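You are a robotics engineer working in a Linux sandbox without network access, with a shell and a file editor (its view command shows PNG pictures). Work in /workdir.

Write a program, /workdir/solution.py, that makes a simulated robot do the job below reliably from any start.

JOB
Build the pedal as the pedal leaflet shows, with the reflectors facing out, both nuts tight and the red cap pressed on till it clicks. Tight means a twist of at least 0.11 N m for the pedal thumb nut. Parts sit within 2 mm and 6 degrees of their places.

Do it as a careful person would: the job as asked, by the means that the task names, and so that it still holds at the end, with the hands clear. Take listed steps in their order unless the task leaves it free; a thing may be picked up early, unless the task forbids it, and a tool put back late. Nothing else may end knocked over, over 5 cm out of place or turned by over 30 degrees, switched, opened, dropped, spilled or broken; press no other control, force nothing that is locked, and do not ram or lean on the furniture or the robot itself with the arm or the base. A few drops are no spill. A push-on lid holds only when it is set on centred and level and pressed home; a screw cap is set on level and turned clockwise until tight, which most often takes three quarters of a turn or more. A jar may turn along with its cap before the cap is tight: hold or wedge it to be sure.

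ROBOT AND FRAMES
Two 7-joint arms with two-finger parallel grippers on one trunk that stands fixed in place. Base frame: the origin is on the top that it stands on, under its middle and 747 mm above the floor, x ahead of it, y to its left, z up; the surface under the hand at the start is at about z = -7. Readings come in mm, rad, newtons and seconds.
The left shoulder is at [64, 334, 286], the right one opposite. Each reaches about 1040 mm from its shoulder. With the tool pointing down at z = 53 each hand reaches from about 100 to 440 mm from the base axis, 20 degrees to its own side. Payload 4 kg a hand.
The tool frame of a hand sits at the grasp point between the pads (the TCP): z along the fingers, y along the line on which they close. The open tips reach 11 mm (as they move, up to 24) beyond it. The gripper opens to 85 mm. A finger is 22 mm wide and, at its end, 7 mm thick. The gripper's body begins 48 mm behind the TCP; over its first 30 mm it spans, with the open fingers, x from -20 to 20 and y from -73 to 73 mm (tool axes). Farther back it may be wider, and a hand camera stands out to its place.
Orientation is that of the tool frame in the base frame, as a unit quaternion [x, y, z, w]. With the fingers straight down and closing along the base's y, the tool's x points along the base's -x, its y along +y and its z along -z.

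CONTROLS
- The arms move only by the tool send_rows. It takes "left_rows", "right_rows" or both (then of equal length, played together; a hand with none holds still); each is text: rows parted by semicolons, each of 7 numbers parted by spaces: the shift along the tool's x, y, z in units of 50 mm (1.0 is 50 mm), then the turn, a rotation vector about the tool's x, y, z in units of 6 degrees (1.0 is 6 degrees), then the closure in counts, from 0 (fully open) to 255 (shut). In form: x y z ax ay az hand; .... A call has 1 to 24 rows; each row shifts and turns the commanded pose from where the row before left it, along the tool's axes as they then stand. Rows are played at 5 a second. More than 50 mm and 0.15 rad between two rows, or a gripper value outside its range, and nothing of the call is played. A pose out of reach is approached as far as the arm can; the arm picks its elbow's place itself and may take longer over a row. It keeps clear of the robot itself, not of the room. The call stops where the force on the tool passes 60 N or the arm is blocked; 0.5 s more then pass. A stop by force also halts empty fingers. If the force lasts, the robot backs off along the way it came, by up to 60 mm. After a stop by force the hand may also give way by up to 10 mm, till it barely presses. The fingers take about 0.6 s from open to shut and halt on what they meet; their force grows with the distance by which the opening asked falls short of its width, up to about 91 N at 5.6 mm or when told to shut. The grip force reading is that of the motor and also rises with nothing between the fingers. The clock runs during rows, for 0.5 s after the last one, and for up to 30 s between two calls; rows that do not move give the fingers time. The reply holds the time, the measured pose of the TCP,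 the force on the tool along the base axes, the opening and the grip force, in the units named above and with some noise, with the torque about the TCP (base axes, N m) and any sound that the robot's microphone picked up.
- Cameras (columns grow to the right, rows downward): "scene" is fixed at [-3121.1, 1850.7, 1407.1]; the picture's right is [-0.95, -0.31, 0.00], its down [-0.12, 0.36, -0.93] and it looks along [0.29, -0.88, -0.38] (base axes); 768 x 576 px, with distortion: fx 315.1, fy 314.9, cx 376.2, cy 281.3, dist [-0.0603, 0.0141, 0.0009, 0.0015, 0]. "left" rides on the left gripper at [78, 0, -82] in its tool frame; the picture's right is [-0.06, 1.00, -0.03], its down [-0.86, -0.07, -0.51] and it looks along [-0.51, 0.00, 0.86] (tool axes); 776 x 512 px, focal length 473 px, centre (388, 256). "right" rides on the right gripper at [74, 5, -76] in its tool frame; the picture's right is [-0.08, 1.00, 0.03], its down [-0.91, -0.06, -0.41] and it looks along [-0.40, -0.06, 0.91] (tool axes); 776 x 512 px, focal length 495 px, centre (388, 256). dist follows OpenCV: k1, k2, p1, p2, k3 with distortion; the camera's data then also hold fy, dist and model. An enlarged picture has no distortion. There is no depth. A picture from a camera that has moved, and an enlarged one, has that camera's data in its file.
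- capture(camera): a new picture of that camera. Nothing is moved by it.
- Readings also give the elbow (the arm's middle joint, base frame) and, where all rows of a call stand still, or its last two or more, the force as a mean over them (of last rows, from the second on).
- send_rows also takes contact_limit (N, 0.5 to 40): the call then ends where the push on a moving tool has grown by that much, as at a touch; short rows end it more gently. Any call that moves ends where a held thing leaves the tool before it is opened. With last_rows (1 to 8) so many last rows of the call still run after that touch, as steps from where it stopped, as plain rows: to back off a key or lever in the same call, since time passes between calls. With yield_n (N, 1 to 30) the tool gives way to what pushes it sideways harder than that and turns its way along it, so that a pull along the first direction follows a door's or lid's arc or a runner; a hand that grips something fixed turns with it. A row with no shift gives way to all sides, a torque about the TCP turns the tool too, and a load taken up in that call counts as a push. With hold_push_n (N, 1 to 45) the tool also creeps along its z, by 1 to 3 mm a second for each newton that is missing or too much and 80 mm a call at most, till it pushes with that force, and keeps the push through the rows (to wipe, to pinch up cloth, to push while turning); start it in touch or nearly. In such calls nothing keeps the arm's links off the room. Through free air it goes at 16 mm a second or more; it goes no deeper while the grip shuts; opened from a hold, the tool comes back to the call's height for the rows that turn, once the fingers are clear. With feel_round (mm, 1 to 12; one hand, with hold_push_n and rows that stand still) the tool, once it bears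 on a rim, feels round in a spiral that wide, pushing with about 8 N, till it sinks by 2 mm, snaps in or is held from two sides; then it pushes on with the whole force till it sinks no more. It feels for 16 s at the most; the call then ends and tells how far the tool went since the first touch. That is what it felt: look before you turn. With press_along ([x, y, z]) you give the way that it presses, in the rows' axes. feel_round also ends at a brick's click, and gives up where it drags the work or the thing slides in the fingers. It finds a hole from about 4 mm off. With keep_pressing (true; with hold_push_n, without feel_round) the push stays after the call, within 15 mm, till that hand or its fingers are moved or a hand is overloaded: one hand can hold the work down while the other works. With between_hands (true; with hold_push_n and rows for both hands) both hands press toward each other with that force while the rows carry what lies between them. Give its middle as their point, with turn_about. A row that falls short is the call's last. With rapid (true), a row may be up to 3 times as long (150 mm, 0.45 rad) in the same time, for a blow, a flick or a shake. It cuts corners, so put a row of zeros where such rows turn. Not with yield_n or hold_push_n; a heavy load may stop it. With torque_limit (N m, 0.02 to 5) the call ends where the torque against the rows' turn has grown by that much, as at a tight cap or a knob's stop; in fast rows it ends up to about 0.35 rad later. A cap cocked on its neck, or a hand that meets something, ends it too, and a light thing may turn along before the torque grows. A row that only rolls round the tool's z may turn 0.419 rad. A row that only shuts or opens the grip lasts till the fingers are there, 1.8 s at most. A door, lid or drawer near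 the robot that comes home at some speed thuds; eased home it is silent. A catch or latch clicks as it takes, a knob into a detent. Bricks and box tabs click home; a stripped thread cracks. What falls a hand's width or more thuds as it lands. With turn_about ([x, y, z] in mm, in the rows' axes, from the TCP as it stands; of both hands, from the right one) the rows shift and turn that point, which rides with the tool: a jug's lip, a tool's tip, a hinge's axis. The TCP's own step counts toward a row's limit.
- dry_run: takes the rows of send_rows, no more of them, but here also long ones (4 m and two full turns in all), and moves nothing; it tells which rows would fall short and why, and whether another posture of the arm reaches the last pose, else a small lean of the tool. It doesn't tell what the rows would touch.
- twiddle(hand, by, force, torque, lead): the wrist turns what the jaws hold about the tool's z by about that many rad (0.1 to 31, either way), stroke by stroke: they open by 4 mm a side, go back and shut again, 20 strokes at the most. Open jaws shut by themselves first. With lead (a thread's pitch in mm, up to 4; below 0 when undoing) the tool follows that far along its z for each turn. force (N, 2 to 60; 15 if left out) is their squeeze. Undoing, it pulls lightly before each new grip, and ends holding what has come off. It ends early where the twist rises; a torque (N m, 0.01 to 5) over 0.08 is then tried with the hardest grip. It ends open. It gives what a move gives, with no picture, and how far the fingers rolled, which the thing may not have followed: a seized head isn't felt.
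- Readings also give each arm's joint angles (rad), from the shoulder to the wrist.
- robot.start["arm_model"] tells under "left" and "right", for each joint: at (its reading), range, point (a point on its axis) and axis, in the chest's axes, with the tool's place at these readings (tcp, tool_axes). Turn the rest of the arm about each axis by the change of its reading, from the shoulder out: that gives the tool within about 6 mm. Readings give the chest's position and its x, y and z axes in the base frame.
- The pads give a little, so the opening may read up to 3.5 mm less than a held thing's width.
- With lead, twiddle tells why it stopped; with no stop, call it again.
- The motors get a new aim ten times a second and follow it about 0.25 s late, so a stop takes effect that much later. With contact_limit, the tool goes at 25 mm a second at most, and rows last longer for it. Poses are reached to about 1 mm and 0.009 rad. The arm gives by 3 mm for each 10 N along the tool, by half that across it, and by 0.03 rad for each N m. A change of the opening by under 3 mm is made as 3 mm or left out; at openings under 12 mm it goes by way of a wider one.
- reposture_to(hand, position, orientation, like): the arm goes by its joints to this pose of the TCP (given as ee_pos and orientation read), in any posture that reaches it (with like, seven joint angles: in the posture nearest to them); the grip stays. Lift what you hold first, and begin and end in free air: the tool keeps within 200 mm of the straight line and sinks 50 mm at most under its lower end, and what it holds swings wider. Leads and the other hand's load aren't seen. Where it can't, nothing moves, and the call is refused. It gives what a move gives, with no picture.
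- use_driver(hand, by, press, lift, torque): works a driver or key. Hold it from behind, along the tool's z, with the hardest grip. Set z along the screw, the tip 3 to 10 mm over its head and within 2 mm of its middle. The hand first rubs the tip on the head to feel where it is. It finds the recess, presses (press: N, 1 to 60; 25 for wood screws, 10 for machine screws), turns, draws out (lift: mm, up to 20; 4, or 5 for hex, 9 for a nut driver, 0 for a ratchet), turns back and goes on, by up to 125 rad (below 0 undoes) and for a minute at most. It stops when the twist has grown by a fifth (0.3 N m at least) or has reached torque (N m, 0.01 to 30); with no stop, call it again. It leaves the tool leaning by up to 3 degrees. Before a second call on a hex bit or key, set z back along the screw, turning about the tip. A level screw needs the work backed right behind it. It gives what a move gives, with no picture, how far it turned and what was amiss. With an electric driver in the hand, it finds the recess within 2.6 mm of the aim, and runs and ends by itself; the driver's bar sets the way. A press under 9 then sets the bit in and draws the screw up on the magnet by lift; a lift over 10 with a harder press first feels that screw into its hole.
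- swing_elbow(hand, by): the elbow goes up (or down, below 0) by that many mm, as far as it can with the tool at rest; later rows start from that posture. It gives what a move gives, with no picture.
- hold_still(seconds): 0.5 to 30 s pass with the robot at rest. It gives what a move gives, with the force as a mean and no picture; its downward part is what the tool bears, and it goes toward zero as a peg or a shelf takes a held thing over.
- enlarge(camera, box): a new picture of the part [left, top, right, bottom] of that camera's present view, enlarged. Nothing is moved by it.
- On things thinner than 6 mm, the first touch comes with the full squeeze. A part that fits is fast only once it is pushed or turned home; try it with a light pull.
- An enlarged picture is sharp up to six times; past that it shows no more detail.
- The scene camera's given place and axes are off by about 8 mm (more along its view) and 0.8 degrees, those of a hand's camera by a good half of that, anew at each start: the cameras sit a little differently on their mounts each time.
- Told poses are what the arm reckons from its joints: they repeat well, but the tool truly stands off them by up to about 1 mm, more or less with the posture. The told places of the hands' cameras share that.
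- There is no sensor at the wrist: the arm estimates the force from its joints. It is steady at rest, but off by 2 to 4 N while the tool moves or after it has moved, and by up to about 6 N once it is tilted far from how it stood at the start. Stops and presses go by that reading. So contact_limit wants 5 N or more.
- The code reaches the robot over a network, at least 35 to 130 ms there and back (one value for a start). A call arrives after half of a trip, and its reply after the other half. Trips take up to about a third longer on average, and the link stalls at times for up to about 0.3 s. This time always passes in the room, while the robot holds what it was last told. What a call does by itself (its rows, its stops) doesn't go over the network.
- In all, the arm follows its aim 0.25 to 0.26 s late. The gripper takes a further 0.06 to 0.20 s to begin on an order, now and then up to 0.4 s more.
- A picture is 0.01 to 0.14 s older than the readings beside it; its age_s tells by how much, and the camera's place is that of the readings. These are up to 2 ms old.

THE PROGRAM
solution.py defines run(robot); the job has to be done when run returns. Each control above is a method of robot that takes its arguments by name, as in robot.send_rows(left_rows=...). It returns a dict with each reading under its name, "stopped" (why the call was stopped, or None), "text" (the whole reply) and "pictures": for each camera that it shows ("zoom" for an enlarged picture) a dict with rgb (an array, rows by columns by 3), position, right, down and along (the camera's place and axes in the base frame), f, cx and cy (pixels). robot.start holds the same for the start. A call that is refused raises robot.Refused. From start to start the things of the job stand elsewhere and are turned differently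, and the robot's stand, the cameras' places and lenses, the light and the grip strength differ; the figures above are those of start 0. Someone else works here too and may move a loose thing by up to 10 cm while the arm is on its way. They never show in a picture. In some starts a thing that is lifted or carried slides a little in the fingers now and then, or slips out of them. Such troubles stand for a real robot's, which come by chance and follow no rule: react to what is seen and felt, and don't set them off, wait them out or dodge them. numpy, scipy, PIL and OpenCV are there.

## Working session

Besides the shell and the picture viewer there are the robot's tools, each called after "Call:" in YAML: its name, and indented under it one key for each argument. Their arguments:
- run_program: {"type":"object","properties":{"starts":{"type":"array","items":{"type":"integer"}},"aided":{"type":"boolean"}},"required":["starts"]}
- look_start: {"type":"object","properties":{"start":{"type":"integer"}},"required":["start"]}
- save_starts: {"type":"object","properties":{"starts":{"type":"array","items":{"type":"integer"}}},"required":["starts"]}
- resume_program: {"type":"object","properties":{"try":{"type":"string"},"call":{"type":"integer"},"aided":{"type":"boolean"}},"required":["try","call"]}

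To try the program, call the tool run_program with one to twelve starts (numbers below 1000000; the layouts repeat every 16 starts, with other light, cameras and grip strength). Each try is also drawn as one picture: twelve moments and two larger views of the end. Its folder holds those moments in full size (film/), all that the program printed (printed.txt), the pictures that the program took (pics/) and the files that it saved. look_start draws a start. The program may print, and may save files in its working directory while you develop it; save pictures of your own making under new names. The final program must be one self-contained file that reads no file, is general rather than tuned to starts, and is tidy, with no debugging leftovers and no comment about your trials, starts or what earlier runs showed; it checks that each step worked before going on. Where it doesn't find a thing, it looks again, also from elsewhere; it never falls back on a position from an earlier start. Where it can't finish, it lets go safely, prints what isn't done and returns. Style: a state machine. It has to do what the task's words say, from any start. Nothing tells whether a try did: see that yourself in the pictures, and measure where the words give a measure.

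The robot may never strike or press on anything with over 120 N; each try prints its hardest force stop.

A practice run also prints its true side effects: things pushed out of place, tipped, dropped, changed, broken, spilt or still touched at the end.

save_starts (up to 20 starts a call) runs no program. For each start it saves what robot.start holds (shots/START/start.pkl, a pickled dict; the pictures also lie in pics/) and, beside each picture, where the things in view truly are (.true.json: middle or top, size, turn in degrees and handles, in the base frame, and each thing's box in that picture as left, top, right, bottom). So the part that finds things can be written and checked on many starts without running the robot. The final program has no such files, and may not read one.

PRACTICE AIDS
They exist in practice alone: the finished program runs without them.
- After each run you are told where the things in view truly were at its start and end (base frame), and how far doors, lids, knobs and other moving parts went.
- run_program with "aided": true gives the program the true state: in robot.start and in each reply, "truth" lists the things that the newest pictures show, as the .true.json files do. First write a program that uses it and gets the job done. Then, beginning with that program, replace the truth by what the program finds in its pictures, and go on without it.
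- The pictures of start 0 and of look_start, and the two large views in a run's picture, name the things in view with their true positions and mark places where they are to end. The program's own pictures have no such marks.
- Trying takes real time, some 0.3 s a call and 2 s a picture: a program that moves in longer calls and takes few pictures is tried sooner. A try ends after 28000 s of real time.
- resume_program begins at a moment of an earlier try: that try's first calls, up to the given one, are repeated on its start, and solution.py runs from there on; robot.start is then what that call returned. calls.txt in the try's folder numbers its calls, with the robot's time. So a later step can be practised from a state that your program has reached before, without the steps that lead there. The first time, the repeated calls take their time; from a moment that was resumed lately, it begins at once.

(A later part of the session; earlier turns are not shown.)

```bash
cd /workdir && cat src/h_job.py
```

```text
# --------------------------------------------------------------------------- the job

# Where the tool stands to look over its half of the bench: x, y toward its own side, z and pitch.
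OUTLOOKS = [(280, 470, 340, 22), (260, 400, 310, 5), (280, 280, 340, 22),
            (260, 210, 310, 5), (280, 90, 340, 22), (260, 20, 310, 5)]
SAFE_HEIGHT = 330.0
SQUEEZE = 4.0
NUT_TORQUE, NUT_PITCH = 0.25, 0.8
SURE = 0.3
PATIENCE = 45


class State(enum.Enum):
    SURVEY = "learn the cameras, the board, the jig and the loose parts"
    CHOOSE = "choose a part for the leaflet's next step"
    SEARCH = "look over the whole bench again"
    INSPECT = "look closely at a doubtful part from two sides"
    PICK = "take the part"
    SET_DOWN = "stand the part on the board, to take it in another way"
    CARRY = "bring the part over its seat and measure both"
    INSERT = "feel the part into its seat and let go"
    CHECK = "see whether the part is home"
    PRESS = "press the part home with the finger tips"
    SQUARE = "turn a tread block straight"
    TIGHTEN = "screw a nut down"
    RECOVER = "get clear after a mishap"
    WITHDRAW = "take the hands away"
    DONE = "stop"


class Job:
    """The state machine. Each state is a method of the same name that returns the next state."""

    def __init__(self, robot):
        self.robot = robot
        self.hands = [Hand(robot, "right"), Hand(robot, "left")]
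        self.hand = self.hands[1]
        self.bench = None
        self.steps = list(LEAFLET)
        self.mistaken, self.sweeps = [], 0
        self.part = self.grasp = self.held = None
        self.begin_step()

    def begin_step(self):
        self.visits = dict.fromkeys(State, 0)
        self.failed = []
        self.placed = self.fastened = False

    @property
    def step(self):
        return self.steps[0]

    def run(self, state=State.SURVEY):
        while state is not State.DONE:
            self.visits[state] += 1
            if sum(self.visits.values()) > PATIENCE:
                state = State.WITHDRAW
            state = self.attempt(getattr(self, state.name.lower())) or State.RECOVER
        if self.steps:
            print("Not done:", ", ".join(step.title for step in self.steps))
        else:
            print("The pedal is built.")

    def attempt(self, action):
        try:
            return action()
        except (Trouble, self.robot.Refused) as trouble:
            print(f"{action.__name__}: {trouble}")
            return None

    # ---- getting about

    def terrain(self):
        return Terrain(self.bench, self.bench.pedal() + self.bench.loose)

    def load(self):
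        """Points of the held part in the tool frame."""
        return np.zeros((0, 3)) if self.held is None else self.bench.points(Part(self.step.kind, self.held))

    def lift(self):
        hand = self.hand
        if self.bench is None:
            clear = raised(hand.aim, max(0, SAFE_HEIGHT - hand.aim[2, 3]))
        else:
            clear = self.terrain().aloft(hand.aim, self.load())
        if self.placed and self.held is not None:
            if hand.approach(clear, 5, 15):
                self.let_go()
                raise Trouble(f"the {self.step.title} won't come off the jig")
            self.placed = False
        elif clear[2, 3] > hand.aim[2, 3] + 2:
            hand.go(clear, step=15)

    def travel(self, goal, *then):
        """Bring the working hand over a pose, high enough to clear everything, if it can also go on from there."""
        hand, terrain, load = self.hand, self.terrain(), self.load()
        start = terrain.aloft(hand.aim, load)
        way = [start, *terrain.way(hand, start, terrain.aloft(goal, load), load)]
        hand.try_out([*way, *then])
        hand.go(*way)

    def park(self):
        twisted = self.hand.is_twisted()
        if self.bench is None:
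            self.lift()
            self.hand.go(self.hand.parking)
        else:
            self.travel(self.hand.parking)
        if twisted or self.hand.is_twisted():
            self.hand.untwist()

    def use(self, hand):
        """One hand works at a time; the other waits beside its shoulder."""
        if hand is not self.hand or hand.is_twisted():
            self.park()
        self.hand = hand

    def effort(self, hand, pose):
        """What it costs a hand to take up a pose."""
        return hand.strain(pose) + abs(hand.wound_heading(pose) - hand.wound_heading(hand.aim, hand.joints[6])) / 40

    def viewpoint(self, hand, place, headings=range(0, 360, 30)):
        """The easiest upright pose from which a hand's camera sees a place, and its cost."""
        terrain, options = self.terrain(), []
        for heading, ahead, rise in itertools.product(headings, (0, 60, 120), (0, 60)):
            pose = raised(terrain.aloft(frame(place, tool_rotation(heading)) @ frame(ahead * X)), rise)
            options.append((self.effort(hand, pose) + (ahead + rise) / 8, pose))
        options.sort(key=lambda option: option[0])
        return next((option for option in options if terrain.headroom(option[1], 85, roomy=True) > 0), (np.inf, None))

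    def stand_over(self, place, headings=range(0, 360, 30)):
        cost, pose = self.viewpoint(self.hand, place, headings)
        if not np.isfinite(cost):
            raise Trouble(f"the {self.hand.name} hand can't get to where it should look")
        self.travel(pose)

    def at_seat(self, x, z, gap):
        """The upright pose with the finger tips at a place on the jig, closing across the line of the rods."""
        along = bearing_of(self.bench.jig[:3, 0])
        place = carry(self.bench.sized(self.bench.jig), [x, 0, z]) + tip_reach(gap) * Z
        options = [(hand, frame(place, tool_rotation(heading))) for hand in self.hands for heading in (along, along + 180)]
        hand, pose = min(options, key=lambda option: self.effort(*option) + 8 * (option[0] is not self.hand))
        self.use(hand)
        return pose

    # ---- looking

    def sweep(self, hand):
        """Pictures of a hand's half of the bench; each round takes them from other places."""
        self.use(hand)
        self.lift()
        hand.open_to(85)
        heading, aside = [(0, 0), (25, -45), (-25, 45)][self.sweeps // 2 % 3]
        self.sweeps += 1
        views = []
        for x, y, z, pitch in OUTLOOKS:
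            hand.go(frame([x, hand.side * y + aside, z], tool_rotation(heading, pitch)))
            views.append(hand.capture())
        return views

    def look_round(self, place, points):
        """Two close views of some points, from sides that lie well apart."""
        self.hand.open_to(85)
        self.stand_over(place)
        first = self.hand.zoom(points)
        self.stand_over(place, heading_of(self.hand.aim) + np.arange(120, 241, 30))
        return [first, self.hand.zoom(points)]

    def look_at_jig(self):
        """A close view in which the jig is measured anew. If it has gone, it is looked for from higher up."""
        hand, bench = self.hand, self.bench
        carried = [] if self.held is None else [Part(self.step.kind, hand.pose @ self.held)]
        view = hand.zoom(np.concatenate([bench.points(part) for part in bench.pedal() + carried]))
        if bench.follow_jig(view, carried):
            return view
        views = []
        for aside in (-90, 90):
            self.travel(frame([260, bench.jig[1, 3] + aside, SAFE_HEIGHT], tool_rotation(0, 12)))
            views.append(hand.capture())
        bench.find_jig(views)
        raise Trouble("the jig was not where it had been")

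    def sight_load(self, view):
        seen = self.bench.find_in_hand(view, self.step.kind, self.held)
        if not self.hand.grips(self.grasp.width):
            raise Trouble(f"the {self.step.kind.name} has left the fingers")
        if seen.merit > 0.15:
            self.held = seen.pose

    def take_stock(self, views):
        self.bench.take_stock(views, [step.kind for step in self.steps], self.mistaken)

    def update(self, seen):
        """Replace the chosen part by a newer sighting of it."""
        self.bench.loose = [part for part in self.bench.loose if part is not self.part] + [seen]
        self.part = seen

    # ---- states

    def survey(self):
        self.bench, far, fingers = None, {}, {}
        for hand in self.hands:
            far[hand] = self.sweep(hand)
            fingers[hand] = far[hand][-1:]
            for gap in (50, 20):
                hand.open_to(gap)
                fingers[hand].append(hand.capture())
            hand.correction = fit_camera_to_fingers(fingers[hand])
        views = sum(far.values(), [])
        board, scale, quality = find_board(views)
        if quality < SURE:
            raise Trouble("the board is not to be seen")
        bench = Bench(board, scale, [np.zeros(2)] + [hand.shoulder[:2] for hand in self.hands])
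        for hand in self.hands:
            hand.white = bench.board_colour(far[hand])
        bench.map_table(views)
        bench.find_jig(views)
        self.bench, fits = bench, []
        for hand in self.hands[::-1]:
            self.use(hand)
            near = self.look_round(bench.jig[:3, 3] + 140 * Z, bench.points(Part(JIG, bench.jig)))
            hand.correction, *fitted = fit_camera_to_bench(fingers[hand], far[hand] + near, board, bench.jig, scale)
            fits.append(fitted)
        boards, jigs, scales = zip(*fits)
        bench.board, bench.jig, bench.scale = halfway(*boards), halfway(*jigs), np.mean(scales)
        self.take_stock(views)
        return State.CHOOSE

    def choose(self):
        if not self.steps:
            return State.WITHDRAW
        parts = [part for part in self.bench.loose if part.kind is self.step.kind]
        if not parts:
            return State.SEARCH
        self.part = best_of(parts)
        return State.PICK if self.part.upright and self.part.merit > SURE and not self.failed else State.INSPECT

    def search(self):
        views = sum((self.sweep(hand) for hand in sorted(self.hands, key=lambda hand: hand is not self.hand)), [])
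        self.bench.find_jig(views)
        self.take_stock(views)
        return State.CHOOSE

    def inspect(self):
        bench, place = self.bench, self.bench.middle(self.part)
        self.use(min(self.hands, key=lambda hand: self.viewpoint(hand, place)[0] + 4 * (hand is not self.hand)))
        seen = bench.study(self.look_round(place, box_points(place - [45, 45, 10], place + [45, 45, 30], 90)), self.part)
        if seen.merit > SURE and not any(bench.overlap(seen, part) for part in bench.loose if part is not self.part):
            self.update(seen)
            return State.PICK
        print(f"inspect: no {self.part.kind.name} is where one was thought to be")
        self.mistaken.append(self.part)
        return State.SEARCH

    def pick(self):
        bench, planned = self.bench, self.part
        grasp = self.grasp = plan_grasp(planned, bench.seat(self.step), bench, self.hands, self.failed)
        hand, held = grasp.hand, inv(grasp.pose) @ planned.pose
        self.failed.append(grasp)
        self.use(hand)
        if grasp.pose[2, 2] < -0.98:
            self.travel(grasp.pose, grasp.pose)
        else:
            hand.open_to(85)
            self.stand_over(bench.middle(planned), heading_of(grasp.pose) + np.arange(-90, 91, 30))
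        views = [hand.zoom(bench.points(planned))]
        seen = bench.confirm(views[0], planned)
        if seen.merit < SURE:
            self.failed.pop()
            return State.INSPECT
        self.update(seen)
        if np.linalg.norm(bench.points(seen) - bench.points(planned), axis=1).max() > 3:
            self.failed.pop()
            return State.PICK
        hand.open_to(grasp.opening)
        if grasp.pose[2, 2] >= -0.98:
            self.travel(grasp.pose, grasp.pose)
        hand.go(raised(seen.pose @ inv(held), 22 + planned.kind.size[2] / 4), step=20)
        views.append(hand.zoom(bench.points(seen)))
        seen = bench.refine(views, seen, 1, 0.5, 0, 1.5, bench.pedal())
        if bench.refine(views[1:], seen, 0.3, 0.3, 0, 0, bench.pedal()).merit < SURE / 2:
            raise Trouble(f"the {seen.kind.name} is no longer under the fingers")
        goal = seen.pose @ inv(held)
        if hand.approach(raised(goal, -1.5 * (grasp.purchase < 4)), 5, 8) and hand.miss(goal) > 3:
            raise Trouble(f"the fingers met something on their way to the {seen.kind.name}")
        offset = carry(inv(hand.pose), goal[:3, 3]) * [1, 0, 1]
        hand.open_to(grasp.width - SQUEEZE)
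        if not hand.grips(grasp.width):
            raise Trouble(f"the fingers closed to {hand.gap:.1f} mm, not on the {seen.kind.name}")
        self.failed.pop()
        self.held = frame(offset) @ held
        bench.loose.remove(self.part)
        self.lift()
        return State.CARRY if grasp.to_seat else State.SET_DOWN

    def let_go(self):
        self.hand.open_to(self.grasp.width + 8)
        self.held = None
        self.lift()

    def set_down(self):
        hand, bench, kind = self.hand, self.bench, self.step.kind
        self.sight_load(hand.zoom(carry(hand.pose, self.load())))
        spots = list(free_spots(bench, bench.pedal() + bench.loose))
        plan = setting_down(self.grasp, kind, self.held, bench.scale, self.terrain(), spots)
        if plan is None:
            raise Trouble(f"there is no place to stand the {kind.name}")
        goal = plan[1]
        self.travel(goal, goal)
        if hand.approach(raised(goal, 4), 5, 8):
            raise Trouble(f"something is in the way where the {kind.name} was to stand")
        hand.approach(raised(goal, -1), 1, 5)
        self.update(Part(kind, goal @ self.held, 1.0))
        self.let_go()
        return State.CHOOSE

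    def carry(self):
        bench, grasp, step = self.bench, self.grasp, self.step
        plan = seating(grasp, step.kind, self.held, bench.seat(step), bench.scale, self.terrain())
        if plan:
            self.travel(plan[1])
            view = self.look_at_jig()
            self.sight_load(view)
            if step.kind is REFLECTOR:
                bench.follow_block(view, step.x, [Part(step.kind, view.tool @ self.held)])
            plan = seating(grasp, step.kind, self.held, bench.seat(step), bench.scale, self.terrain())
        if not plan:
            return State.SET_DOWN
        grasp.goal = plan[1]
        return State.INSERT

    def insert(self):
        hand, step, home, scale = self.hand, self.step, self.grasp.goal, self.bench.scale
        entry = scale * (step.entry - step.z)
        last = max(scale * (step.rest - step.z), 1 - self.terrain().headroom(home, self.grasp.width, self.grasp.width + 8))
        hand.clicked, self.placed = False, True
        hand.go(raised(home, entry + 4), step=10)
        for level, pace, limit in ((max(entry - 6, last), 1, 7), (last, 4, 10)):
            for _ in range(3):
                above = hand.aim[2, 3] - home[2, 3]
                if above > level:
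                    hand.approach(raised(hand.aim, level - 1 - above), pace, limit)
                stuck_at = hand.pose[2, 3] - home[2, 3]
                if stuck_at < level + 2:
                    break
                hand.push_down(12, 1, feel_round=3)
                if hand.pose[2, 3] - home[2, 3] > max(stuck_at - 1.5, level + 2):
                    raise Trouble(f"the {step.title} stops {stuck_at:.1f} mm above its seat")
        self.let_go()
        return {NUT: State.TIGHTEN, CAP: State.PRESS}.get(step.kind, State.CHECK)

    def check(self):
        bench, step = self.bench, self.step
        bench.loose = [part for part in bench.loose if part is not self.part]
        seat = bench.seat(step)
        aslant = [35, -35] if step.x else [35, -35, 145, -145]
        self.hand.open_to(60)
        self.stand_over(seat[:3, 3], bearing_of(seat[:3, 0]) + np.array(aslant))
        view = self.look_at_jig()
        seen = bench.find_on_jig(view, step)
        if seen.merit < SURE:
            print(f"check: the {step.title} is not on the jig")
            self.placed = False
            return State.SEARCH
        off = inv(bench.seat(step)) @ seen.pose
        right_way = off[0, 0] > 0 and off[2, 2] > 0
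        if right_way and off[2, 3] < 1.5 and (self.fastened or step.kind not in (NUT, CAP)):
            if step.kind is REFLECTOR and abs(bench.follow_block(view, step.x, [seen])) > 3.5:
                return State.SQUARE
            bench.fitted.append(Part(step.kind, inv(bench.jig) @ bench.seat(step)))
            print(f"The {self.steps.pop(0).title} is home.")
            self.begin_step()
            return State.CHOOSE
        print(f"check: the {step.title} stands {off[2, 3]:.1f} mm high" + ", the wrong way round" * (not right_way))
        remedy = State.TIGHTEN if step.kind is NUT else State.PRESS
        if right_way and self.visits[remedy] < 2 * self.visits[State.INSERT]:
            return remedy
        if right_way and off[2, 3] < 2.5:
            return remedy if self.visits[remedy] < 5 else State.WITHDRAW
        self.update(seen)
        return State.PICK

    def press(self):
        hand, step = self.hand, self.step
        goal = self.at_seat(1.1 * step.x, step.z + step.kind.size[2] - 1, step.straddle)
        self.travel(raised(goal, step.entry - step.z + 8), goal)
        hand.open_to(step.straddle)
        if hand.approach(goal, 4, 7):
            hand.push_down(45 if step.kind is CAP or self.visits[State.PRESS] > 1 else 20, 3)
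        self.fastened = hand.clicked
        self.lift()
        return State.CHECK

    def square(self):
        hand, width = self.hand, self.bench.scale * BLOCK.size[1]
        goal = self.at_seat(np.sign(self.step.x) * (ROD_X + 4), BODY_TOP - 12, width)
        self.travel(goal, goal)
        hand.open_to(width + 12)
        if hand.approach(goal, 5, 8):
            raise Trouble("the fingers met something beside the tread block")
        hand.open_to(width - SQUEEZE)
        hand.open_to(width + 12)
        self.lift()
        return State.CHECK

    def tighten(self):
        hand, gap = self.hand, self.bench.scale * NUT.size[0] + 8
        grip = self.at_seat(self.step.x, SPINDLE_TOP + 0.5, gap)
        self.travel(grip, grip)
        hand.open_to(gap)
        stops = 0
        for _ in range(8):
            if hand.approach(grip, 5, 8):
                raise Trouble("the fingers met something beside the nut")
            reply = hand.twiddle(by=1.5 if stops else 16, force=20, torque=NUT_TORQUE, lead=NUT_PITCH)
            stops = stops + 1 if "torque asked" in (reply["stopped"] or "") else 0
            if stops == 2:
                break
        self.fastened = stops == 2
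        self.lift()
        return State.CHECK

    def recover(self):
        hand = self.hand
        hand.forget_aim()
        if self.held is not None and hand.grips(self.grasp.width):
            self.lift()
            if self.visits[State.RECOVER] % 3:
                return State.CARRY
            self.failed.append(self.grasp)
            return State.SET_DOWN
        lost, self.held = self.held is not None, None
        hand.open_to(hand.gap + 10)
        self.lift()
        if self.bench is None or not (self.bench.loose or self.bench.fitted):
            return State.SURVEY
        return State.CHECK if self.placed else State.SEARCH if lost else State.CHOOSE

    def withdraw(self):
        if self.held is not None:
            self.attempt(self.lift)
            self.attempt(self.set_down)
        if self.held is not None:
            self.attempt(self.lower_and_let_go)
        self.attempt(self.park)
        return State.DONE

    def lower_and_let_go(self):
        self.hand.approach(raised(self.hand.aim, self.bench.table_z - self.hand.aim[2, 3]), 5, 6)
        self.let_go()


def run(robot):
    Job(robot).run()
```

```bash
cd /workdir && cat mk.py devtail.py devjob.py dev.py ed.py mv.py dv.py t6.py t2.py; ls runs | tail -30
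```

```text
# mk.py [final] | mk.py RUN CALL [exp.py]
import sys,glob,pickle,base64,zlib
s=''.join(open(f).read() for f in sorted(glob.glob('src/*.py')))
a=sys.argv[1:]
if a!=['final']:
    s+=open('devtail.py').read()+open('devjob.py').read()
    if len(a)>=2:
        st=[x for x in pickle.load(open(f'runs/{a[0]}/states.pkl','rb')) if x[0]==int(a[1])][0]; print('resume in',st[2])
        s+='RESUME=%r\n'%base64.b64encode(zlib.compress(pickle.dumps(st[2:])))
    if len(a) in (1,3): s+=open(a[-1]).read()
compile(s,'solution.py','exec'); open('solution.py','w').write(s)

# ---------------- development harness
import pickle, time
np.set_printoptions(precision=2, suppress=True, linewidth=220)
LOG = open('log.txt', 'w')
def log(*a): print(*a, file=LOG, flush=True)
def short(h):
    r = h.reply
    return 'p%s F%s Tz%.2f gap%.1f sq%.0f %s' % (h.pose[:3, 3], h.force, r[h.name + '_ft_torque'][2], h.gap, h.squeeze, [l[:150] for l in r['text'].split('\n') if not l.startswith(('left_', 'right_', 'chest', 'time_s')) and 'joints allow' not in l] or '')
def ps(P): return '%s yaw%.1f tilt%s' % (P[:3, 3], bearing_of(P[:3, 0]), np.degrees(P[:2, 2]).round(1))
class Spy:
    def __init__(s, robot):
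        s.r = robot; s.start = robot.start; s.Refused = robot.Refused; s.n = 0; s.calls = 0; s.last = robot.start; s.truth = robot.start.get('truth'); s.full = open('moves.txt', 'w')
    def __getattr__(s, name):
        f = getattr(s.r, name)
        def call(**k):
            r = f(**k); s.calls += 1
            if name in ('capture', 'enlarge'):
                pic = dict(list(r['pictures'].values())[0]); pic['rgb'] = cv2.imencode('.png', pic['rgb'], [cv2.IMWRITE_PNG_COMPRESSION, 1])[1]
                d = {a: v for a, v in s.last.items() if a not in ('pictures', 'arm_model')}
                s.truth = d['truth'] = r.get('truth'); d['pic'] = pic; d['hand'] = k['camera']; d['box'] = k.get('box')
                pickle.dump(d, open('s%03d_%s.pkl' % (s.n, k['camera']), 'wb')); s.n += 1
                print(s.calls, name, 'pic', s.n - 1, file=s.full, flush=True)
            elif name == 'dry_run':
                print(s.calls, name, r['text'][:300], file=s.full, flush=True)
            else:
                s.last = r
                h = k.get('hand') or ('left' if 'left_rows' in k else 'right')
                rows = k.get(h + '_rows', '')
                print(s.calls, 't%.0f' % r['time_s'], name[:7], h[0], rows.count(';') + 1, rows.split(' ')[-1], {a: b for a, b in k.items() if 'rows' not in a and a not in ('hand', 'position', 'orientation', 'like')} or '', r[h + '_ee_pos'], 'F', r[h + '_wrist_force'], 'g', r[h + '_finger_gap'], r[h + '_gripper_force'], 'q', np.array(r[h + '_joint angles']),
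                      [l[:220] for l in r['text'].split('\n') if not l.startswith(('left_', 'right_', 'chest', 'time_s')) and 'joints allow' not in l] or '', file=s.full, flush=True)
            return r
        return call

KN={'bearing':'pedal bearing','barrel':'pedal barrel','tread block':'rubber tread block','reflector':'pedal reflector','end plate':'pedal end plate','thumb nut':'pedal thumb nut','red cap':'dust cap','jig':'pedal spindle in its jig'}
def instrument(robot):
    import traceback
    def tr(b, p):
        c = carry(b.sized(p.pose), p.kind.centre if p.kind is not JIG else [0, 0, 18.55]); T = [t for t in robot.truth or [] if t['name'] == KN[p.kind.name]]
        if not T: return ''
        t = min(T, key=lambda t: np.linalg.norm(t['centre'] - c)); return ' | err%s yaw%d tilt%d' % ((c - t['centre']).round(1), t['yaw'], t['tilt'])
    def ds(b, p): return '%s m%.2f %s%s' % (p.kind.name, p.merit, ps(p.pose), tr(b, p))
    def wrapm(cls, name, fmt):
        f = getattr(cls, name)
        def g(s, *a, **k):
            t = time.process_time(); r = f(s, *a, **k); log('   ', name, '#%d' % (robot.n - 1), '%.1fs' % (time.process_time() - t), fmt(s, r, *a)); return r
        g.__name__ = name; setattr(cls, name, g)
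    ref = Bench.refine; fit0 = fit
    def fit1(*a): r = fit0(*a); SZ.append(r[0][-1]); return r
    SZ = []; globals()['fit'] = fit1
    def refine(s, *a, **k): s.last = ref(s, *a, **k); return s.last
    Bench.refine = refine
    wrapm(Bench, 'confirm', lambda s, r, v, p: ds(s, r) + ' moved%s' % (r.pose[:3, 3] - p.pose[:3, 3]).round(1))
    wrapm(Bench, 'study', lambda s, r, *a: ds(s, r))
    wrapm(Bench, 'follow_jig', lambda s, r, *a: ds(s, s.last) + ' sz%.3f' % SZ[-1])
    wrapm(Bench, 'find_jig', lambda s, r, *a: ps(s.jig))
    wrapm(Bench, 'follow_block', lambda s, r, *a: 'm%.2f ' % s.last.merit + ps(inv(s.jig) @ s.last.pose) + tr(s, s.last))
    wrapm(Bench, 'find_on_jig', lambda s, r, v, st: '%s m%.2f ' % (st.title, r.merit) + ps(inv(s.seat(st)) @ r.pose) + tr(s, r))
    wrapm(Bench, 'find_in_hand', lambda s, r, v, k, h: '%s m%.2f d%s r%s' % (k.name, r.merit, carry(r.pose, k.middle) - carry(h, k.middle), unspin(r.pose[:3, :3] @ h[:3, :3].T)) + tr(s, Part(k, v.tool @ r.pose)) + ' sz%.3f' % SZ[-2])
    wrapm(Bench, 'take_stock', lambda s, r, *a: 'scale %.3f board %s\n' % (s.scale, ps(s.board)) + '\n'.join('        %s m%.2f %s' % (p.kind.name, p.merit, ps(p.pose)) for p in s.loose))
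    G = globals(); pg, fb = plan_grasp, fit_camera_to_bench
    def plan(*a):
        g = pg(*a); log('    plan', g.hand.name, g.pose[:3, 3], 'head%.0f pitch%.0f w%.1f open%.0f cost%.0f' % (heading_of(g.pose), np.degrees(np.arcsin(g.pose[2, 0])), g.width, g.opening, g.cost), 'seat' if g.to_seat else 'STAGE'); return g
    def fitb(fv, v, *a):
        r = fb(fv, v, *a); log('    cal', v[0].hand.name, v[0].hand.correction[:3, 3], '->', r[0][:3, 3], unspin(r[0][:3, :3]), 'board', ps(r[1]), 'jig', ps(r[2]), 's%.4f' % r[3]); return r
    G['plan_grasp'], G['fit_camera_to_bench'] = plan, fitb
    pr = print
    def prn(*a, **k):
        if 'file' not in k: log('  >>', *a)
        pr(*a, **k)
    G['print'] = prn
    at = Job.attempt
    def attempt(s, action):
        log(action.__name__.upper(), s.steps[0].title if s.steps else '', 'call', robot.calls, 't%.0f' % robot.last['time_s']); pr('#', action.__name__.upper(), file=robot.full)
        save_state(s, action.__name__, robot)
        return at(s, action)
    Job.attempt = attempt
KINDS = {k.name: k for k in (BEARING, BARREL, BLOCK, REFLECTOR, PLATE, NUT, CAP, JIG)}
def freeze(o, job, memo):
    if isinstance(o, Kind): return ('@kind', o.name)
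    if isinstance(o, Step): return ('@step', LEAFLET.index(o))
    if isinstance(o, State): return ('@state', o.name)
    if isinstance(o, Spy): return ('@robot',)
    if isinstance(o, (Part, Bench, Grasp, Hand)):
        if id(o) in memo: return ('@ref', id(o))
        memo.add(id(o)); return ('@obj', id(o), type(o).__name__, [(k, freeze(v, job, memo)) for k, v in vars(o).items() if k not in ('reply', 'last')])
    if isinstance(o, list): return [freeze(v, job, memo) for v in o]
    if isinstance(o, dict): return ('@dict', [(freeze(k, job, memo), freeze(v, job, memo)) for k, v in o.items()])
    return o
def thaw(o, robot, memo):
    if isinstance(o, list): return [thaw(v, robot, memo) for v in o]
    if isinstance(o, tuple) and o and isinstance(o[0], str) and o[0][0] == '@':
        t = o[0][1:]
        if t == 'obj':
            r = memo[o[1]] = object.__new__(globals()[o[2]])
            for k, v in o[3]: setattr(r, k, thaw(v, robot, memo))
            return r
        if t == 'dict': return {thaw(k, robot, memo): thaw(v, robot, memo) for k, v in o[1]}
        return robot if t == 'robot' else memo[o[1]] if t == 'ref' else KINDS[o[1]] if t == 'kind' else LEAFLET[o[1]] if t == 'step' else State[o[1]]
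    return o
STATES = []
def save_state(job, name, robot):
    STATES.append((robot.calls, robot.n, name, freeze(vars(job), job, set())))
    pickle.dump(STATES, open('states.pkl', 'wb'))
RESUME = None
def run(robot):
    import traceback
    robot = Spy(robot); instrument(robot)
    try:
        if RESUME:
            import base64, zlib
            name, st = pickle.loads(zlib.decompress(base64.b64decode(RESUME)))
            job = object.__new__(Job); vars(job).update(thaw(st, robot, {}))
            for h in job.hands: h.read(robot.start)
            if 'experiment' in globals(): name = experiment(job, robot)
            if name: job.run(State[name.upper()])
        else:
            Job(robot).run()
    except Exception:
        log(traceback.format_exc()); raise
import glob,functools,pickle,json,sys,time
for _f in sorted(glob.glob('/workdir/src/*.py')): exec(compile(open(_f).read(),_f,'exec'))
from dv import load,shots
from mont import mont
class FH:
    def __init__(s,name): s.name=name; s.correction=np.eye(4); s.told_mount=None; s.white=np.full(3,130.)
    mount=property(lambda s:s.told_mount@s.correction)
def views(run):
    S=shots(run); H={n:FH(n) for n in ('left','right')}; V=[]
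    for n in H:
        M=[inv(frame(d[n+'_ee_pos'],Rotation.from_quat(d[n+'_orientation']).as_matrix()))@camera_pose(d['pic']) for d in S if d['hand']==n]
        if M: H[n].told_mount=frame(np.median([m[:3,3] for m in M],0),Rotation.from_matrix([m[:3,:3] for m in M]).mean().as_matrix())
    for d in S:
        v=View(d['pic'],H[d['hand']],d[d['hand']+'_finger_gap']); v.d=d; V.append(v)
    return V,H
def draw(view,items,k=1,im=None,crop=None,screens=()):
    im=cv2.resize(view.rgb[:,:,::-1],None,fx=k,fy=k,interpolation=cv2.INTER_CUBIC) if im is None else im
    allp=[]
    for shape,pose in items:
        ch,w=Sight(view,shape,lambda x:inv(view.camera)@pose,screens).visible(None)
        P=(view.project(carry(pose,shape.points[ch]))+.5)*k-.5; allp+=list(P)
        for p in P: cv2.circle(im,(int(p[0]*16),int(p[1]*16)),12,(0,255,0),-1,cv2.LINE_AA,4)
    if crop and allp:
        c=(np.min(allp,0)+np.max(allp,0))/2; r=max(np.ptp(allp,axis=0).max()/2*1.25,20)
        M=np.array([[crop/2/r,0,crop/2-c[0]*crop/2/r],[0,crop/2/r,crop/2-c[1]*crop/2/r]]); im=cv2.warpAffine(im,M,(crop,crop),flags=cv2.INTER_AREA)
    return im
def rectify(view,pose,xr,yr,res,grid=True,gain=1):
    xs=np.arange(xr[0],xr[1],1/res);ys=np.arange(yr[1],yr[0],-1/res)
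    G=np.stack([*np.meshgrid(xs,ys),np.zeros((len(ys),len(xs)))],-1)
    im=np.ascontiguousarray(sample(view.rgb,view.project(carry(pose,G)))[:,:,::-1])
    if gain!=1: im=(255*(im/255.)**(1/gain)).astype(np.uint8)
    if grid:
        st=1 if res>=12 else 5
        for x in range(int(np.ceil(xr[0]/st))*st,int(xr[1])+1,st):
            for y in range(int(np.ceil(yr[0]/st))*st,int(yr[1])+1,st):
                p=(int(round((x-xr[0])*res)),int(round((yr[1]-y)*res))); big=x%(5*st)==0 and y%(5*st)==0
                cv2.circle(im,p,2 if big else 0,(0,255,255) if big else (0,255,0),-1)
                if big: cv2.putText(im,'%d,%d'%(x,y),(p[0]+2,p[1]-2),0,.33,(0,255,255))
    return im
KN={'pedal bearing':BEARING,'pedal barrel':BARREL,'rubber tread block':BLOCK,'pedal reflector':REFLECTOR,'pedal end plate':PLATE,'pedal thumb nut':NUT,'dust cap':CAP}
def oldbench(r,noise=0.):
    C,J,s,T=pickle.load(open('/workdir/CAL.pkl','rb'))[r]; V,H=views(r)
    for n in H: H[n].correction=C[n]@correction_of(noise*np.random.normal(size=6)*[.3,.3,.3,.12,.12,.12])
    b=Bench(J@frame(np.array([0,55,-41.2])*s),s,np.array([[0,0],[60,330],[60,-330.]])); b.jig=J
    for h in H.values(): h.white=b.board_colour([v for v in V if v.hand is h])
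    b.map_table(V); return b,V,T
def crops(V,p,n=4,r=45,size=220):
    p=np.array(p,float); out=[]
    for v in sorted([v for v in V if v.shows(p[None])[0]],key=lambda v:np.linalg.norm(v.camera[:3,3]-p)/v.focal)[:n]:
        c=v.project(p); k=size/2/(r*v.focal/np.linalg.norm(v.camera[:3,3]-p))
        out.append(cv2.warpAffine(np.ascontiguousarray(v.rgb[:,:,::-1]),np.array([[k,0,size/2-k*c[0]],[0,k,size/2-k*c[1]]]),(size,size),flags=cv2.INTER_CUBIC))
    return out+[np.zeros((size,size,3),np.uint8)]*(n-len(out))
def jobrun(run):
    """states and views of a dev run"""
    G=globals(); G.setdefault('Spy',type('Spy',(),{}))
    if 'thaw' not in G: s=open('/workdir/devjob.py').read(); exec(s[s.index('KINDS ='):s.index('STATES =')],G)
    S=pickle.load(open(f'runs/{run}/states.pkl','rb'))
    def at(pic):
        st=[x for x in S if x[1]<=pic][-1]; st=st if st[2]!='survey' else S[S.index(st)+1]
        j=object.__new__(Job); vars(j).update(thaw(st[3],None,{})); j.state=st[2]; return j
    def view(pic,job):
        d=load(glob.glob(f'runs/{run}/s{pic:03d}_*.pkl')[0]); v=View(d['pic'],[h for h in job.hands if h.name==d['hand']][0],d[d['hand']+'_finger_gap']); v.d=d; return v
    return S,at,view
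def sub(f,*pairs):
    s=open(f).read()
    for a,b in zip(pairs[::2],pairs[1::2]):
        assert s.count(a)==1,(f,a,s.count(a)); s=s.replace(a,b)
    open(f,'w').write(s)
def between(f,a,b,new):
    s=open(f).read(); assert s.count(a)==1,(f,a,s.count(a)); i=s.index(a); j=s.index(b,i+1) if b else len(s)
    open(f,'w').write(s[:i]+new+s[j:])
import sys,re
# mv.py RUN a-b [a-b..]
L=open(f'runs/{sys.argv[1]}/moves.txt').read().split('\n')
R=[tuple(map(int,a.split('-'))) for a in sys.argv[2:]]; n=0
for l in L:
    m=re.match(r'(\d+) ',l)
    if m: n=int(m[1])
    if any(a<=n<=b for a,b in R) and (m or l.startswith('#')) and 'every row is in reach' not in l:
        l=l.replace('the force on the tool changed by as much as was asked','TOUCH').replace('send_ro ','').replace("'contact_limit': ",'cl').replace(', ',' ')
        l=re.sub(r'; the commanded pose now[^"\]]*','',l)
        if 'twiddle' not in l and 'Q' not in __import__('os').environ: l=re.sub(r' q \[[^\]]*\]','',l)
        print(l[:340])
import pickle,glob,cv2,numpy as np,json,sys
from mont import mont
np.set_printoptions(precision=2,suppress=True,linewidth=200)
def load(f):
    d=pickle.load(open(f,'rb'))
    if d['pic']['rgb'].ndim<3: d['pic']['rgb']=cv2.imdecode(d['pic']['rgb'],1)
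    d['file']=f
    return d
def shots(run): return [load(f) for f in sorted(glob.glob(f'runs/{run}/s[0-9]*.pkl'))]
def bgr(d):
    im=np.ascontiguousarray(d['pic']['rgb'][:,:,::-1]); cv2.putText(im,d['file'][5:-4],(4,14),0,0.45,(0,255,255),1); return im
if __name__=='__main__':
    # dv.py cols scale run idx,idx,.. [run idx,..]
    ims=[]
    for run,idx in zip(sys.argv[3::2],sys.argv[4::2]):
        fs=sorted(glob.glob(f'runs/{run}/s[0-9]*.pkl'))
        ims+=[bgr(load(fs[int(i)])) for i in idx.split(',')] if idx!='all' else [bgr(load(f)) for f in fs]
    mont(ims,'v/a.png',int(sys.argv[1]),float(sys.argv[2]))
# re-evaluate check / in-hand pictures of dev runs
exec(open('dev.py').read())
import re
_fit=fit
def fit(*a):
    r=_fit(*a); SZ.append((r[1],r[0][-1])); return r
SZ=[]
def err(b,p,v):
    nm={v:k for k,v in KN.items()}[p.kind]; c=carry(b.sized(p.pose),p.kind.centre); T=[t for t in v.d['truth'] or [] if t['name']==nm]
    return (c-min(T,key=lambda t:np.linalg.norm(t['centre']-c))['centre']).round(1) if T else ''
for run in sys.argv[2:]:
    S,at,view=jobrun(run)
    for l in open(f'runs/{run}/log.txt'):
        m=re.match(r'\s+(find_on_jig|find_in_hand) #(\d+)',l)
        if not m or not re.search(sys.argv[1],l): continue
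        j=at(int(m[2])); v=view(int(m[2]),j); b=j.bench
        if run=='015_start3': b.scale=.9946; b.board[2,3]=8.8
        if m[1]=='find_on_jig':
            b.follow_jig(v); js=SZ[-1]; SZ.clear(); p=b.find_on_jig(v,j.step); o=inv(b.seat(j.step))@p.pose
            print(run,m[2],'jig ',j.step.title,'m%.2f'%p.merit,o[:3,3],unspin(o[:3,:3]).round(1),err(b,p,v),'size %.3f'%max(SZ)[1],'jig %.2f %.3f'%js)
        else:
            SZ.clear(); k=j.step.kind; p=b.find_in_hand(v,k,j.held)
            print(run,m[2],'hand',k.name,'m%.2f'%p.merit,carry(p.pose,k.middle)-carry(j.held,k.middle),unspin(p.pose[:3,:3]@j.held[:3,:3].T).round(1),err(b,Part(k,v.tool@p.pose),v),np.round(SZ,3).tolist())
exec(open('dev.py').read())
class R: start=pickle.load(open('shots/3/start.pkl','rb'))
hands=[Hand(R,'left'),Hand(R,'right')]; print([h.shoulder for h in hands])
def truthparts(b,T):
    out=[]
    for t in T:
        k=KN.get(t['name'])
        if k: Rm=spin(t['yaw']*Z)@spin(t['tilt']*(X if t['tilt'] else Y)); out.append(Part(k,frame(t['centre']-Rm@k.centre*b.scale,Rm),1))
    return out
for r in pickle.load(open('CAL.pkl','rb')):
    b,V,T=oldbench(r); 
    try: b.loose=[Part(KN[n],p,m) for n,p,m in pickle.load(open(f'v/loose_{r}.pkl','rb'))]
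    except FileNotFoundError:
        b.take_stock(V,[s.kind for s in LEAFLET],[]); pickle.dump([({v:k for k,v in KN.items()}[p.kind],p.pose,p.merit) for p in b.loose],open(f'v/loose_{r}.pkl','wb'))
    out=[]; t0=time.time()
    for st in LEAFLET:
        p=[p for p in b.loose if p.kind is st.kind][0]; seat=frame(b.scale*np.array([st.x,0,st.z]),spin(180*Z*(st.x<0)))
        try:
            g=plan_grasp(p,b.jig@seat,b,hands,[]); out.append('%s:%s%d/%d c%.0f%s'%(st.kind.name[-4:],g.hand.name[0].upper(),heading_of(g.pose),round(np.degrees(np.arcsin(g.pose[2,0]))),g.cost,'' if g.to_seat else ' STAGE(%d/%d)'%(heading_of(g.goal),round(np.degrees(np.arcsin(g.goal[2,0]))))))
        except Trouble as e: out.append('FAIL '+st.title+str(b.middle(p).round()))
        b.loose.remove(p); b.fitted.append(Part(st.kind,seat))
    print(r[9:],'%.1fs'%(time.time()-t0),' '.join(out))
004_start2
004_start3
004_start4
004_start5
004_start6
004_start7
004_start8
005_start10
005_start11
005_start12
005_start13
005_start14
005_start15
005_start32
005_start33
005_start9
006_start3
007_start3
008_start3
009_start3
010_start3
011_start3
012_start3
013_start3
014_start3
015_start3
016_start3
017_start3
018_start1
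018_start4
```

```bash
cd /workdir && cut -c1-200 runs/018_start4/log.txt | sed -n '1,400p' | awk 'NR<=30 || NR>=130' | head -130
```

```text
SURVEY lower bearing call 0 t0
    find_jig #15 1.4s [208.24 -67.18  43.71] yaw-92.4 tilt[-0. -0.]
    cal left [ 3.6  -0.67  5.05] -> [ 3.96 -0.83  4.47] [ 0.1  -0.13  0.22] board [262.91 -69.09   4.54] yaw-92.6 tilt[0. 0.] jig [209.37 -66.69  44.56] yaw-92.6 tilt[-0. -0.] s0.9712
    cal right [ 2.67 -1.45 -1.43] -> [ 3.19 -1.39 -1.7 ] [-0.19 -0.23  0.12] board [262.17 -68.44   4.08] yaw-92.6 tilt[0. 0.] jig [208.68 -66.01  44.07] yaw-92.6 tilt[-0. -0.] s0.9706
    take_stock #19 13.5s scale 0.971 board [262.54 -68.76   4.31] yaw-92.6 tilt[0. 0.]
        bearing m0.76 [ 181.97 -220.12   11.93] yaw0.0 tilt[-0.  0.]
        thumb nut m0.75 [ 262.14 -236.56    4.09] yaw0.0 tilt[0. 0.]
        bearing m0.75 [ 178.83 -288.1    11.91] yaw0.0 tilt[-0.  0.]
        red cap m0.70 [ 318.1  -370.5     4.38] yaw0.0 tilt[-0.  0.]
        reflector m0.61 [305.79 216.02   4.  ] yaw79.6 tilt[-0.  0.]
        tread block m0.59 [187.33 113.87   4.36] yaw-175.5 tilt[-0.  0.]
        reflector m0.57 [302.47 100.8    3.95] yaw81.7 tilt[0. 0.]
        end plate m0.56 [ 312.65 -292.16   15.84] yaw87.5 tilt[-0. -0.]
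        tread block m0.55 [122.06 -74.58  -7.36] yaw-70.8 tilt[0. 0.]
        thumb nut m0.51 [ 146.83 -171.85    1.68] yaw-122.0 tilt[-48.6  30.3]
        barrel m0.42 [ 349.44 -405.43    4.28] yaw0.0 tilt[ 0. -0.]
CHOOSE lower bearing call 56 t85
PICK lower bearing call 56 t85
    plan left [ 181.97 -220.12   36.17] head-75 pitch0 w18.4 open30 cost0 seat
    confirm #20 0.0s bearing m0.61 [ 182.82 -220.78   11.95] yaw-0.0 tilt[-0.  0.] | err[-0.2  0.2 -0.9] yaw-104 tilt0 moved[ 0.8 -0.7  0. ]
CARRY lower bearing call 69 t129
    follow_jig #22 0.1s jig m0.79 [209.38 -66.24  44.32] yaw-92.6 tilt[0. 0.] | err[ 0.4 -0.2 -0.7] yaw-93 tilt0 sz0.003
    find_in_hand #22 0.0s bearing m0.85 d[0.24 0.08 3.09] r[-0.12  0.84  0.  ] | err[ 0.1 -0.3  0.7] yaw-115 tilt1 sz-0.010
INSERT lower bearing call 72 t131
CHECK lower bearing call 77 t142
    follow_jig #23 0.1s jig m0.67 [209.14 -66.46  44.31] yaw-92.7 tilt[0. 0.] | err[ 0.1 -0.5 -0.7] yaw-93 tilt0 sz0.001
    find_on_jig #23 0.4s lower bearing m0.69 [ 0.31 -0.03 -0.11] yaw-0.0 tilt[-0.  -0.6] | err[ 0.1  0.2 -0.6] yaw-113 tilt0
  >> The lower bearing is home.
CHOOSE barrel call 81 t145
PICK barrel call 81 t145
CARRY second tread block call 297 t525
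    follow_jig #63 0.0s jig m0.71 [209.58 -66.82  44.32] yaw-92.6 tilt[-0.  0.] | err[ 0.6 -0.8 -0.7] yaw-93 tilt0 sz0.000
    find_in_hand #63 0.1s tread block m0.72 d[-0.12 -0.06  0.09] r[ 0.92 -0.23 -0.58] | err[0.4 0.3 1. ] yaw88 tilt1 sz-0.010
INSERT second tread block call 300 t530
CHECK second tread block call 305 t542
    follow_jig #64 0.1s jig m0.56 [209.22 -66.8   44.32] yaw-92.6 tilt[-0.  0.] | err[ 0.2 -0.8 -0.7] yaw-93 tilt0 sz0.002
    find_on_jig #64 2.0s second tread block m0.69 [ 0.41  0.06 -0.7 ] yaw-0.9 tilt[-0.  0.] | err[-0.5 -1.2 -0.3] yaw87 tilt0
  >> The second tread block is home.
CHOOSE first reflector call 309 t546
PICK first reflector call 309 t546
    plan right [305.79 216.02  72.63] head80 pitch0 w11.6 open24 cost0 seat
    confirm #65 0.0s reflector m0.80 [304.7  216.49   3.98] yaw83.2 tilt[-0.  0.] | err[-1.3  0.5 -0.9] yaw-97 tilt0 moved[-1.1  0.5 -0. ]
CARRY first reflector call 321 t569
    follow_jig #67 0.0s jig m0.59 [208.37 -66.42  44.3 ] yaw-92.5 tilt[-0.  0.] | err[-0.6 -0.4 -0.7] yaw-93 tilt0 sz-0.003
    find_in_hand #67 0.0s reflector m0.76 d[0.   0.34 0.25] r[-0.24 -0.22 -0.08] | err[-0.7 -0.5 -0.7] yaw-92 tilt1 sz-0.016
    follow_block #67 0.0s m0.62 [26.56 -0.02 -0.01] yaw-0.0 tilt[-0.  0.] | err[-0.9  0.   0.4] yaw-92 tilt0
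INSERT first reflector call 324 t572
CHECK first reflector call 329 t582
    follow_jig #68 0.1s jig m0.65 [208.71 -65.92  44.31] yaw-92.5 tilt[-0.  0.] | err[-0.3  0.1 -0.7] yaw-93 tilt0 sz-0.003
    find_on_jig #68 0.4s first reflector m0.65 [-0.18  0.02 -0.26] yaw0.2 tilt[ 0.6 -0.1] | err[-1.   0.4  0.1] yaw-92 tilt0
    follow_block #68 0.0s m0.58 [27.2  -0.35 -0.03] yaw1.2 tilt[0. 0.] | err[-0.9 -0.1  0.3] yaw-93 tilt0
  >> The first reflector is home.
CHOOSE second reflector call 333 t588
PICK second reflector call 333 t588
    plan right [302.47 100.8   72.58] head82 pitch-0 w11.6 open24 cost0 seat
    confirm #69 0.0s reflector m0.70 [301.81 100.77   3.93] yaw84.2 tilt[0. 0.] | err[-1.2 -0.2 -1. ] yaw85 tilt0 moved[-0.7 -0.  -0. ]
CARRY second reflector call 342 t603
    follow_jig #71 0.0s jig m0.60 [208.38 -65.96  44.31] yaw-92.4 tilt[-0.  0.] | err[-0.6  0.  -0.7] yaw-93 tilt0 sz-0.002
    find_in_hand #71 0.0s reflector m0.68 d[-0.4   0.16  1.45] r[ 0.53 -0.48  0.04] | err[-0.  -0.3 -1.2] yaw89 tilt1 sz-0.011
    follow_block #71 0.0s m0.67 [-27.71   0.71  -0.  ] yaw-179.3 tilt[-0.  0.] | err[-0.7 -0.3  0.4] yaw87 tilt0
INSERT second reflector call 345 t605
CHECK second reflector call 350 t614
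    follow_jig #72 0.0s jig m0.54 [208.35 -66.3   44.31] yaw-92.4 tilt[-0.  0.] | err[-0.6 -0.3 -0.7] yaw-93 tilt0 sz-0.002
    find_on_jig #72 0.4s second reflector m0.76 [0.41 0.27 1.93] yaw0.1 tilt[ 0.1 -0.9] | err[-0.2  0.8  2.3] yaw89 tilt0
  >> check: the second reflector stands 1.9 mm high
PRESS second reflector call 354 t618
CHECK second reflector call 361 t633
    follow_jig #73 0.0s jig m0.54 [208.53 -66.12  44.3 ] yaw-92.5 tilt[-0.  0.] | err[-0.5 -0.1 -0.7] yaw-93 tilt0 sz-0.001
    find_on_jig #73 0.4s second reflector m0.75 [-0.11 -0.04  0.3 ] yaw0.0 tilt[-0.1  0.1] | err[-0.2  0.3  0.7] yaw88 tilt0
    follow_block #73 0.0s m0.63 [-27.52   0.36  -0.01] yaw179.7 tilt[0. 0.] | err[-0.8  0.4  0.4] yaw88 tilt0
  >> The second reflector is home.
CHOOSE end plate call 365 t636
PICK end plate call 365 t636
    plan left [ 312.63 -292.56   38.06] head-93 pitch10 w23.3 open35 cost5 seat
    confirm #74 0.0s end plate m0.84 [ 313.42 -292.42   15.84] yaw87.4 tilt[ 0. -0.] | err[ 0.4 -0.4 -0.7] yaw87 tilt0 moved[ 0.8 -0.3  0. ]
CARRY end plate call 377 t658
    follow_jig #76 0.0s jig m0.73 [209.31 -66.22  44.32] yaw-92.5 tilt[-0.  0.] | err[ 0.3 -0.2 -0.7] yaw-93 tilt0 sz0.002
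    find_in_hand #76 0.0s end plate m0.75 d[0.03 0.13 0.03] r[ 0.02  0.07 -0.12] | err[0.5 0.2 0.4] yaw87 tilt0 sz-0.000
INSERT end plate call 380 t661
CHECK end plate call 385 t669
    follow_jig #77 0.0s jig m0.67 [209.3  -65.99  44.32] yaw-92.6 tilt[-0.  0.] | err[ 0.3  0.  -0.7] yaw-93 tilt0 sz0.002
    find_on_jig #77 0.1s end plate m0.83 [-0.3   0.07  0.62] yaw-0.1 tilt[-0.8  1.1] | err[ 0.4  0.3 -0.5] yaw87 tilt1
  >> The end plate is home.
CHOOSE first thumb nut call 389 t672
PICK first thumb nut call 389 t672
    plan left [ 262.14 -236.56   31.44] head-75 pitch0 w17.9 open30 cost0 seat
    confirm #78 0.0s thumb nut m0.67 [ 262.94 -236.79    4.1 ] yaw0.0 tilt[ 0. -0.] | err[-0.1  0.2 -0.1] yaw95 tilt0 moved[ 0.8 -0.2  0. ]
CARRY first thumb nut call 398 t684
    follow_jig #80 0.0s jig m0.68 [209.4  -65.79  44.32] yaw-92.6 tilt[-0.  0.] | err[ 0.4  0.2 -0.7] yaw-93 tilt0 sz0.001
    find_in_hand #80 0.0s thumb nut m0.75 d[0.2  0.04 0.28] r[ 0.06 -0.69  0.  ] | err[-0.1 -0.1 -0.1] yaw67 tilt0 sz-0.009
INSERT first thumb nut call 401 t687
TIGHTEN first thumb nut call 405 t694
CHECK first thumb nut call 416 t886
    follow_jig #81 0.0s jig m0.69 [209.21 -65.8   44.32] yaw-92.5 tilt[-0.  0.] | err[ 0.2  0.2 -0.7] yaw-93 tilt0 sz0.003
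    find_on_jig #81 0.2s first thumb nut m0.71 [-0.01 -0.2  -0.04] yaw-0.0 tilt[0.1 0.4] | err[-0.1  0.   0.1] yaw-29 tilt0
  >> The first thumb nut is home.
CHOOSE second thumb nut call 420 t889
INSPECT second thumb nut call 420 t889
    study #83 0.4s thumb nut m0.79 [ 147.51 -171.69    1.65] yaw-122.0 tilt[-48.6  30.4] | err[-0.3 -0.1  0.6] yaw-122 tilt90
PICK second thumb nut call 427 t897
    plan right [ 124.75 -161.32   19.26] head-32 pitch54 w17.9 open30 cost61 seat
    confirm #84 0.1s thumb nut m0.58 [ 147.35 -171.49    1.68] yaw-122.2 tilt[-48.5  30.5] | err[-0.4  0.1  0.7] yaw-122 tilt90 moved[-0.2  0.2  0. ]
CARRY second thumb nut call 442 t928
  >> carry: the right arm can't follow the planned way
RECOVER second thumb nut call 443 t928
CARRY second thumb nut call 443 t928
  >> carry: the right arm can't follow the planned way
RECOVER second thumb nut call 444 t928
CARRY second thumb nut call 444 t928
  >> carry: the right arm can't follow the planned way
RECOVER second thumb nut call 445 t928
SET_DOWN second thumb nut call 445 t928
    find_in_hand #86 0.0s thumb nut m0.33 d[ 1.09 -2.91 -0.12] r[-0.08  9.49  0.01] | err[0.1 0.6 0.8] yaw-131 tilt91 sz-0.005
  >> set_down: the right arm can't follow the planned way
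RECOVER second thumb nut call 447 t928
CARRY second thumb nut call 447 t928
SET_DOWN second thumb nut call 447 t928
    find_in_hand #87 0.0s thumb nut m0.41 d[ 0.   -0.03  0.  ] r[-0.1   0.12  0.  ] | err[0.2 0.7 0.8] yaw-131 tilt91 sz-0.000
  >> set_down: the right arm can't follow the planned way
RECOVER second thumb nut call 449 t928
CARRY second thumb nut call 449 t928
SET_DOWN second thumb nut call 449 t928
    find_in_hand #88 0.0s thumb nut m0.40 d[0. 0. 0.] r[-0.1   0.07  0.  ] | err[0.2 0.6 0.8] yaw-131 tilt91 sz-0.000
  >> set_down: the right arm can't follow the planned way
RECOVER second thumb nut call 451 t928
SET_DOWN second thumb nut call 451 t928
    find_in_hand #89 0.0s thumb nut m0.41 d[ 0. -0.  0.] r[-0.1 -0.   0. ] | err[0.2 0.6 0.8] yaw-131 tilt91 sz-0.000
  >> set_down: the right arm can't follow the planned way
RECOVER second thumb nut call 453 t928
CARRY second thumb nut call 453 t928
```

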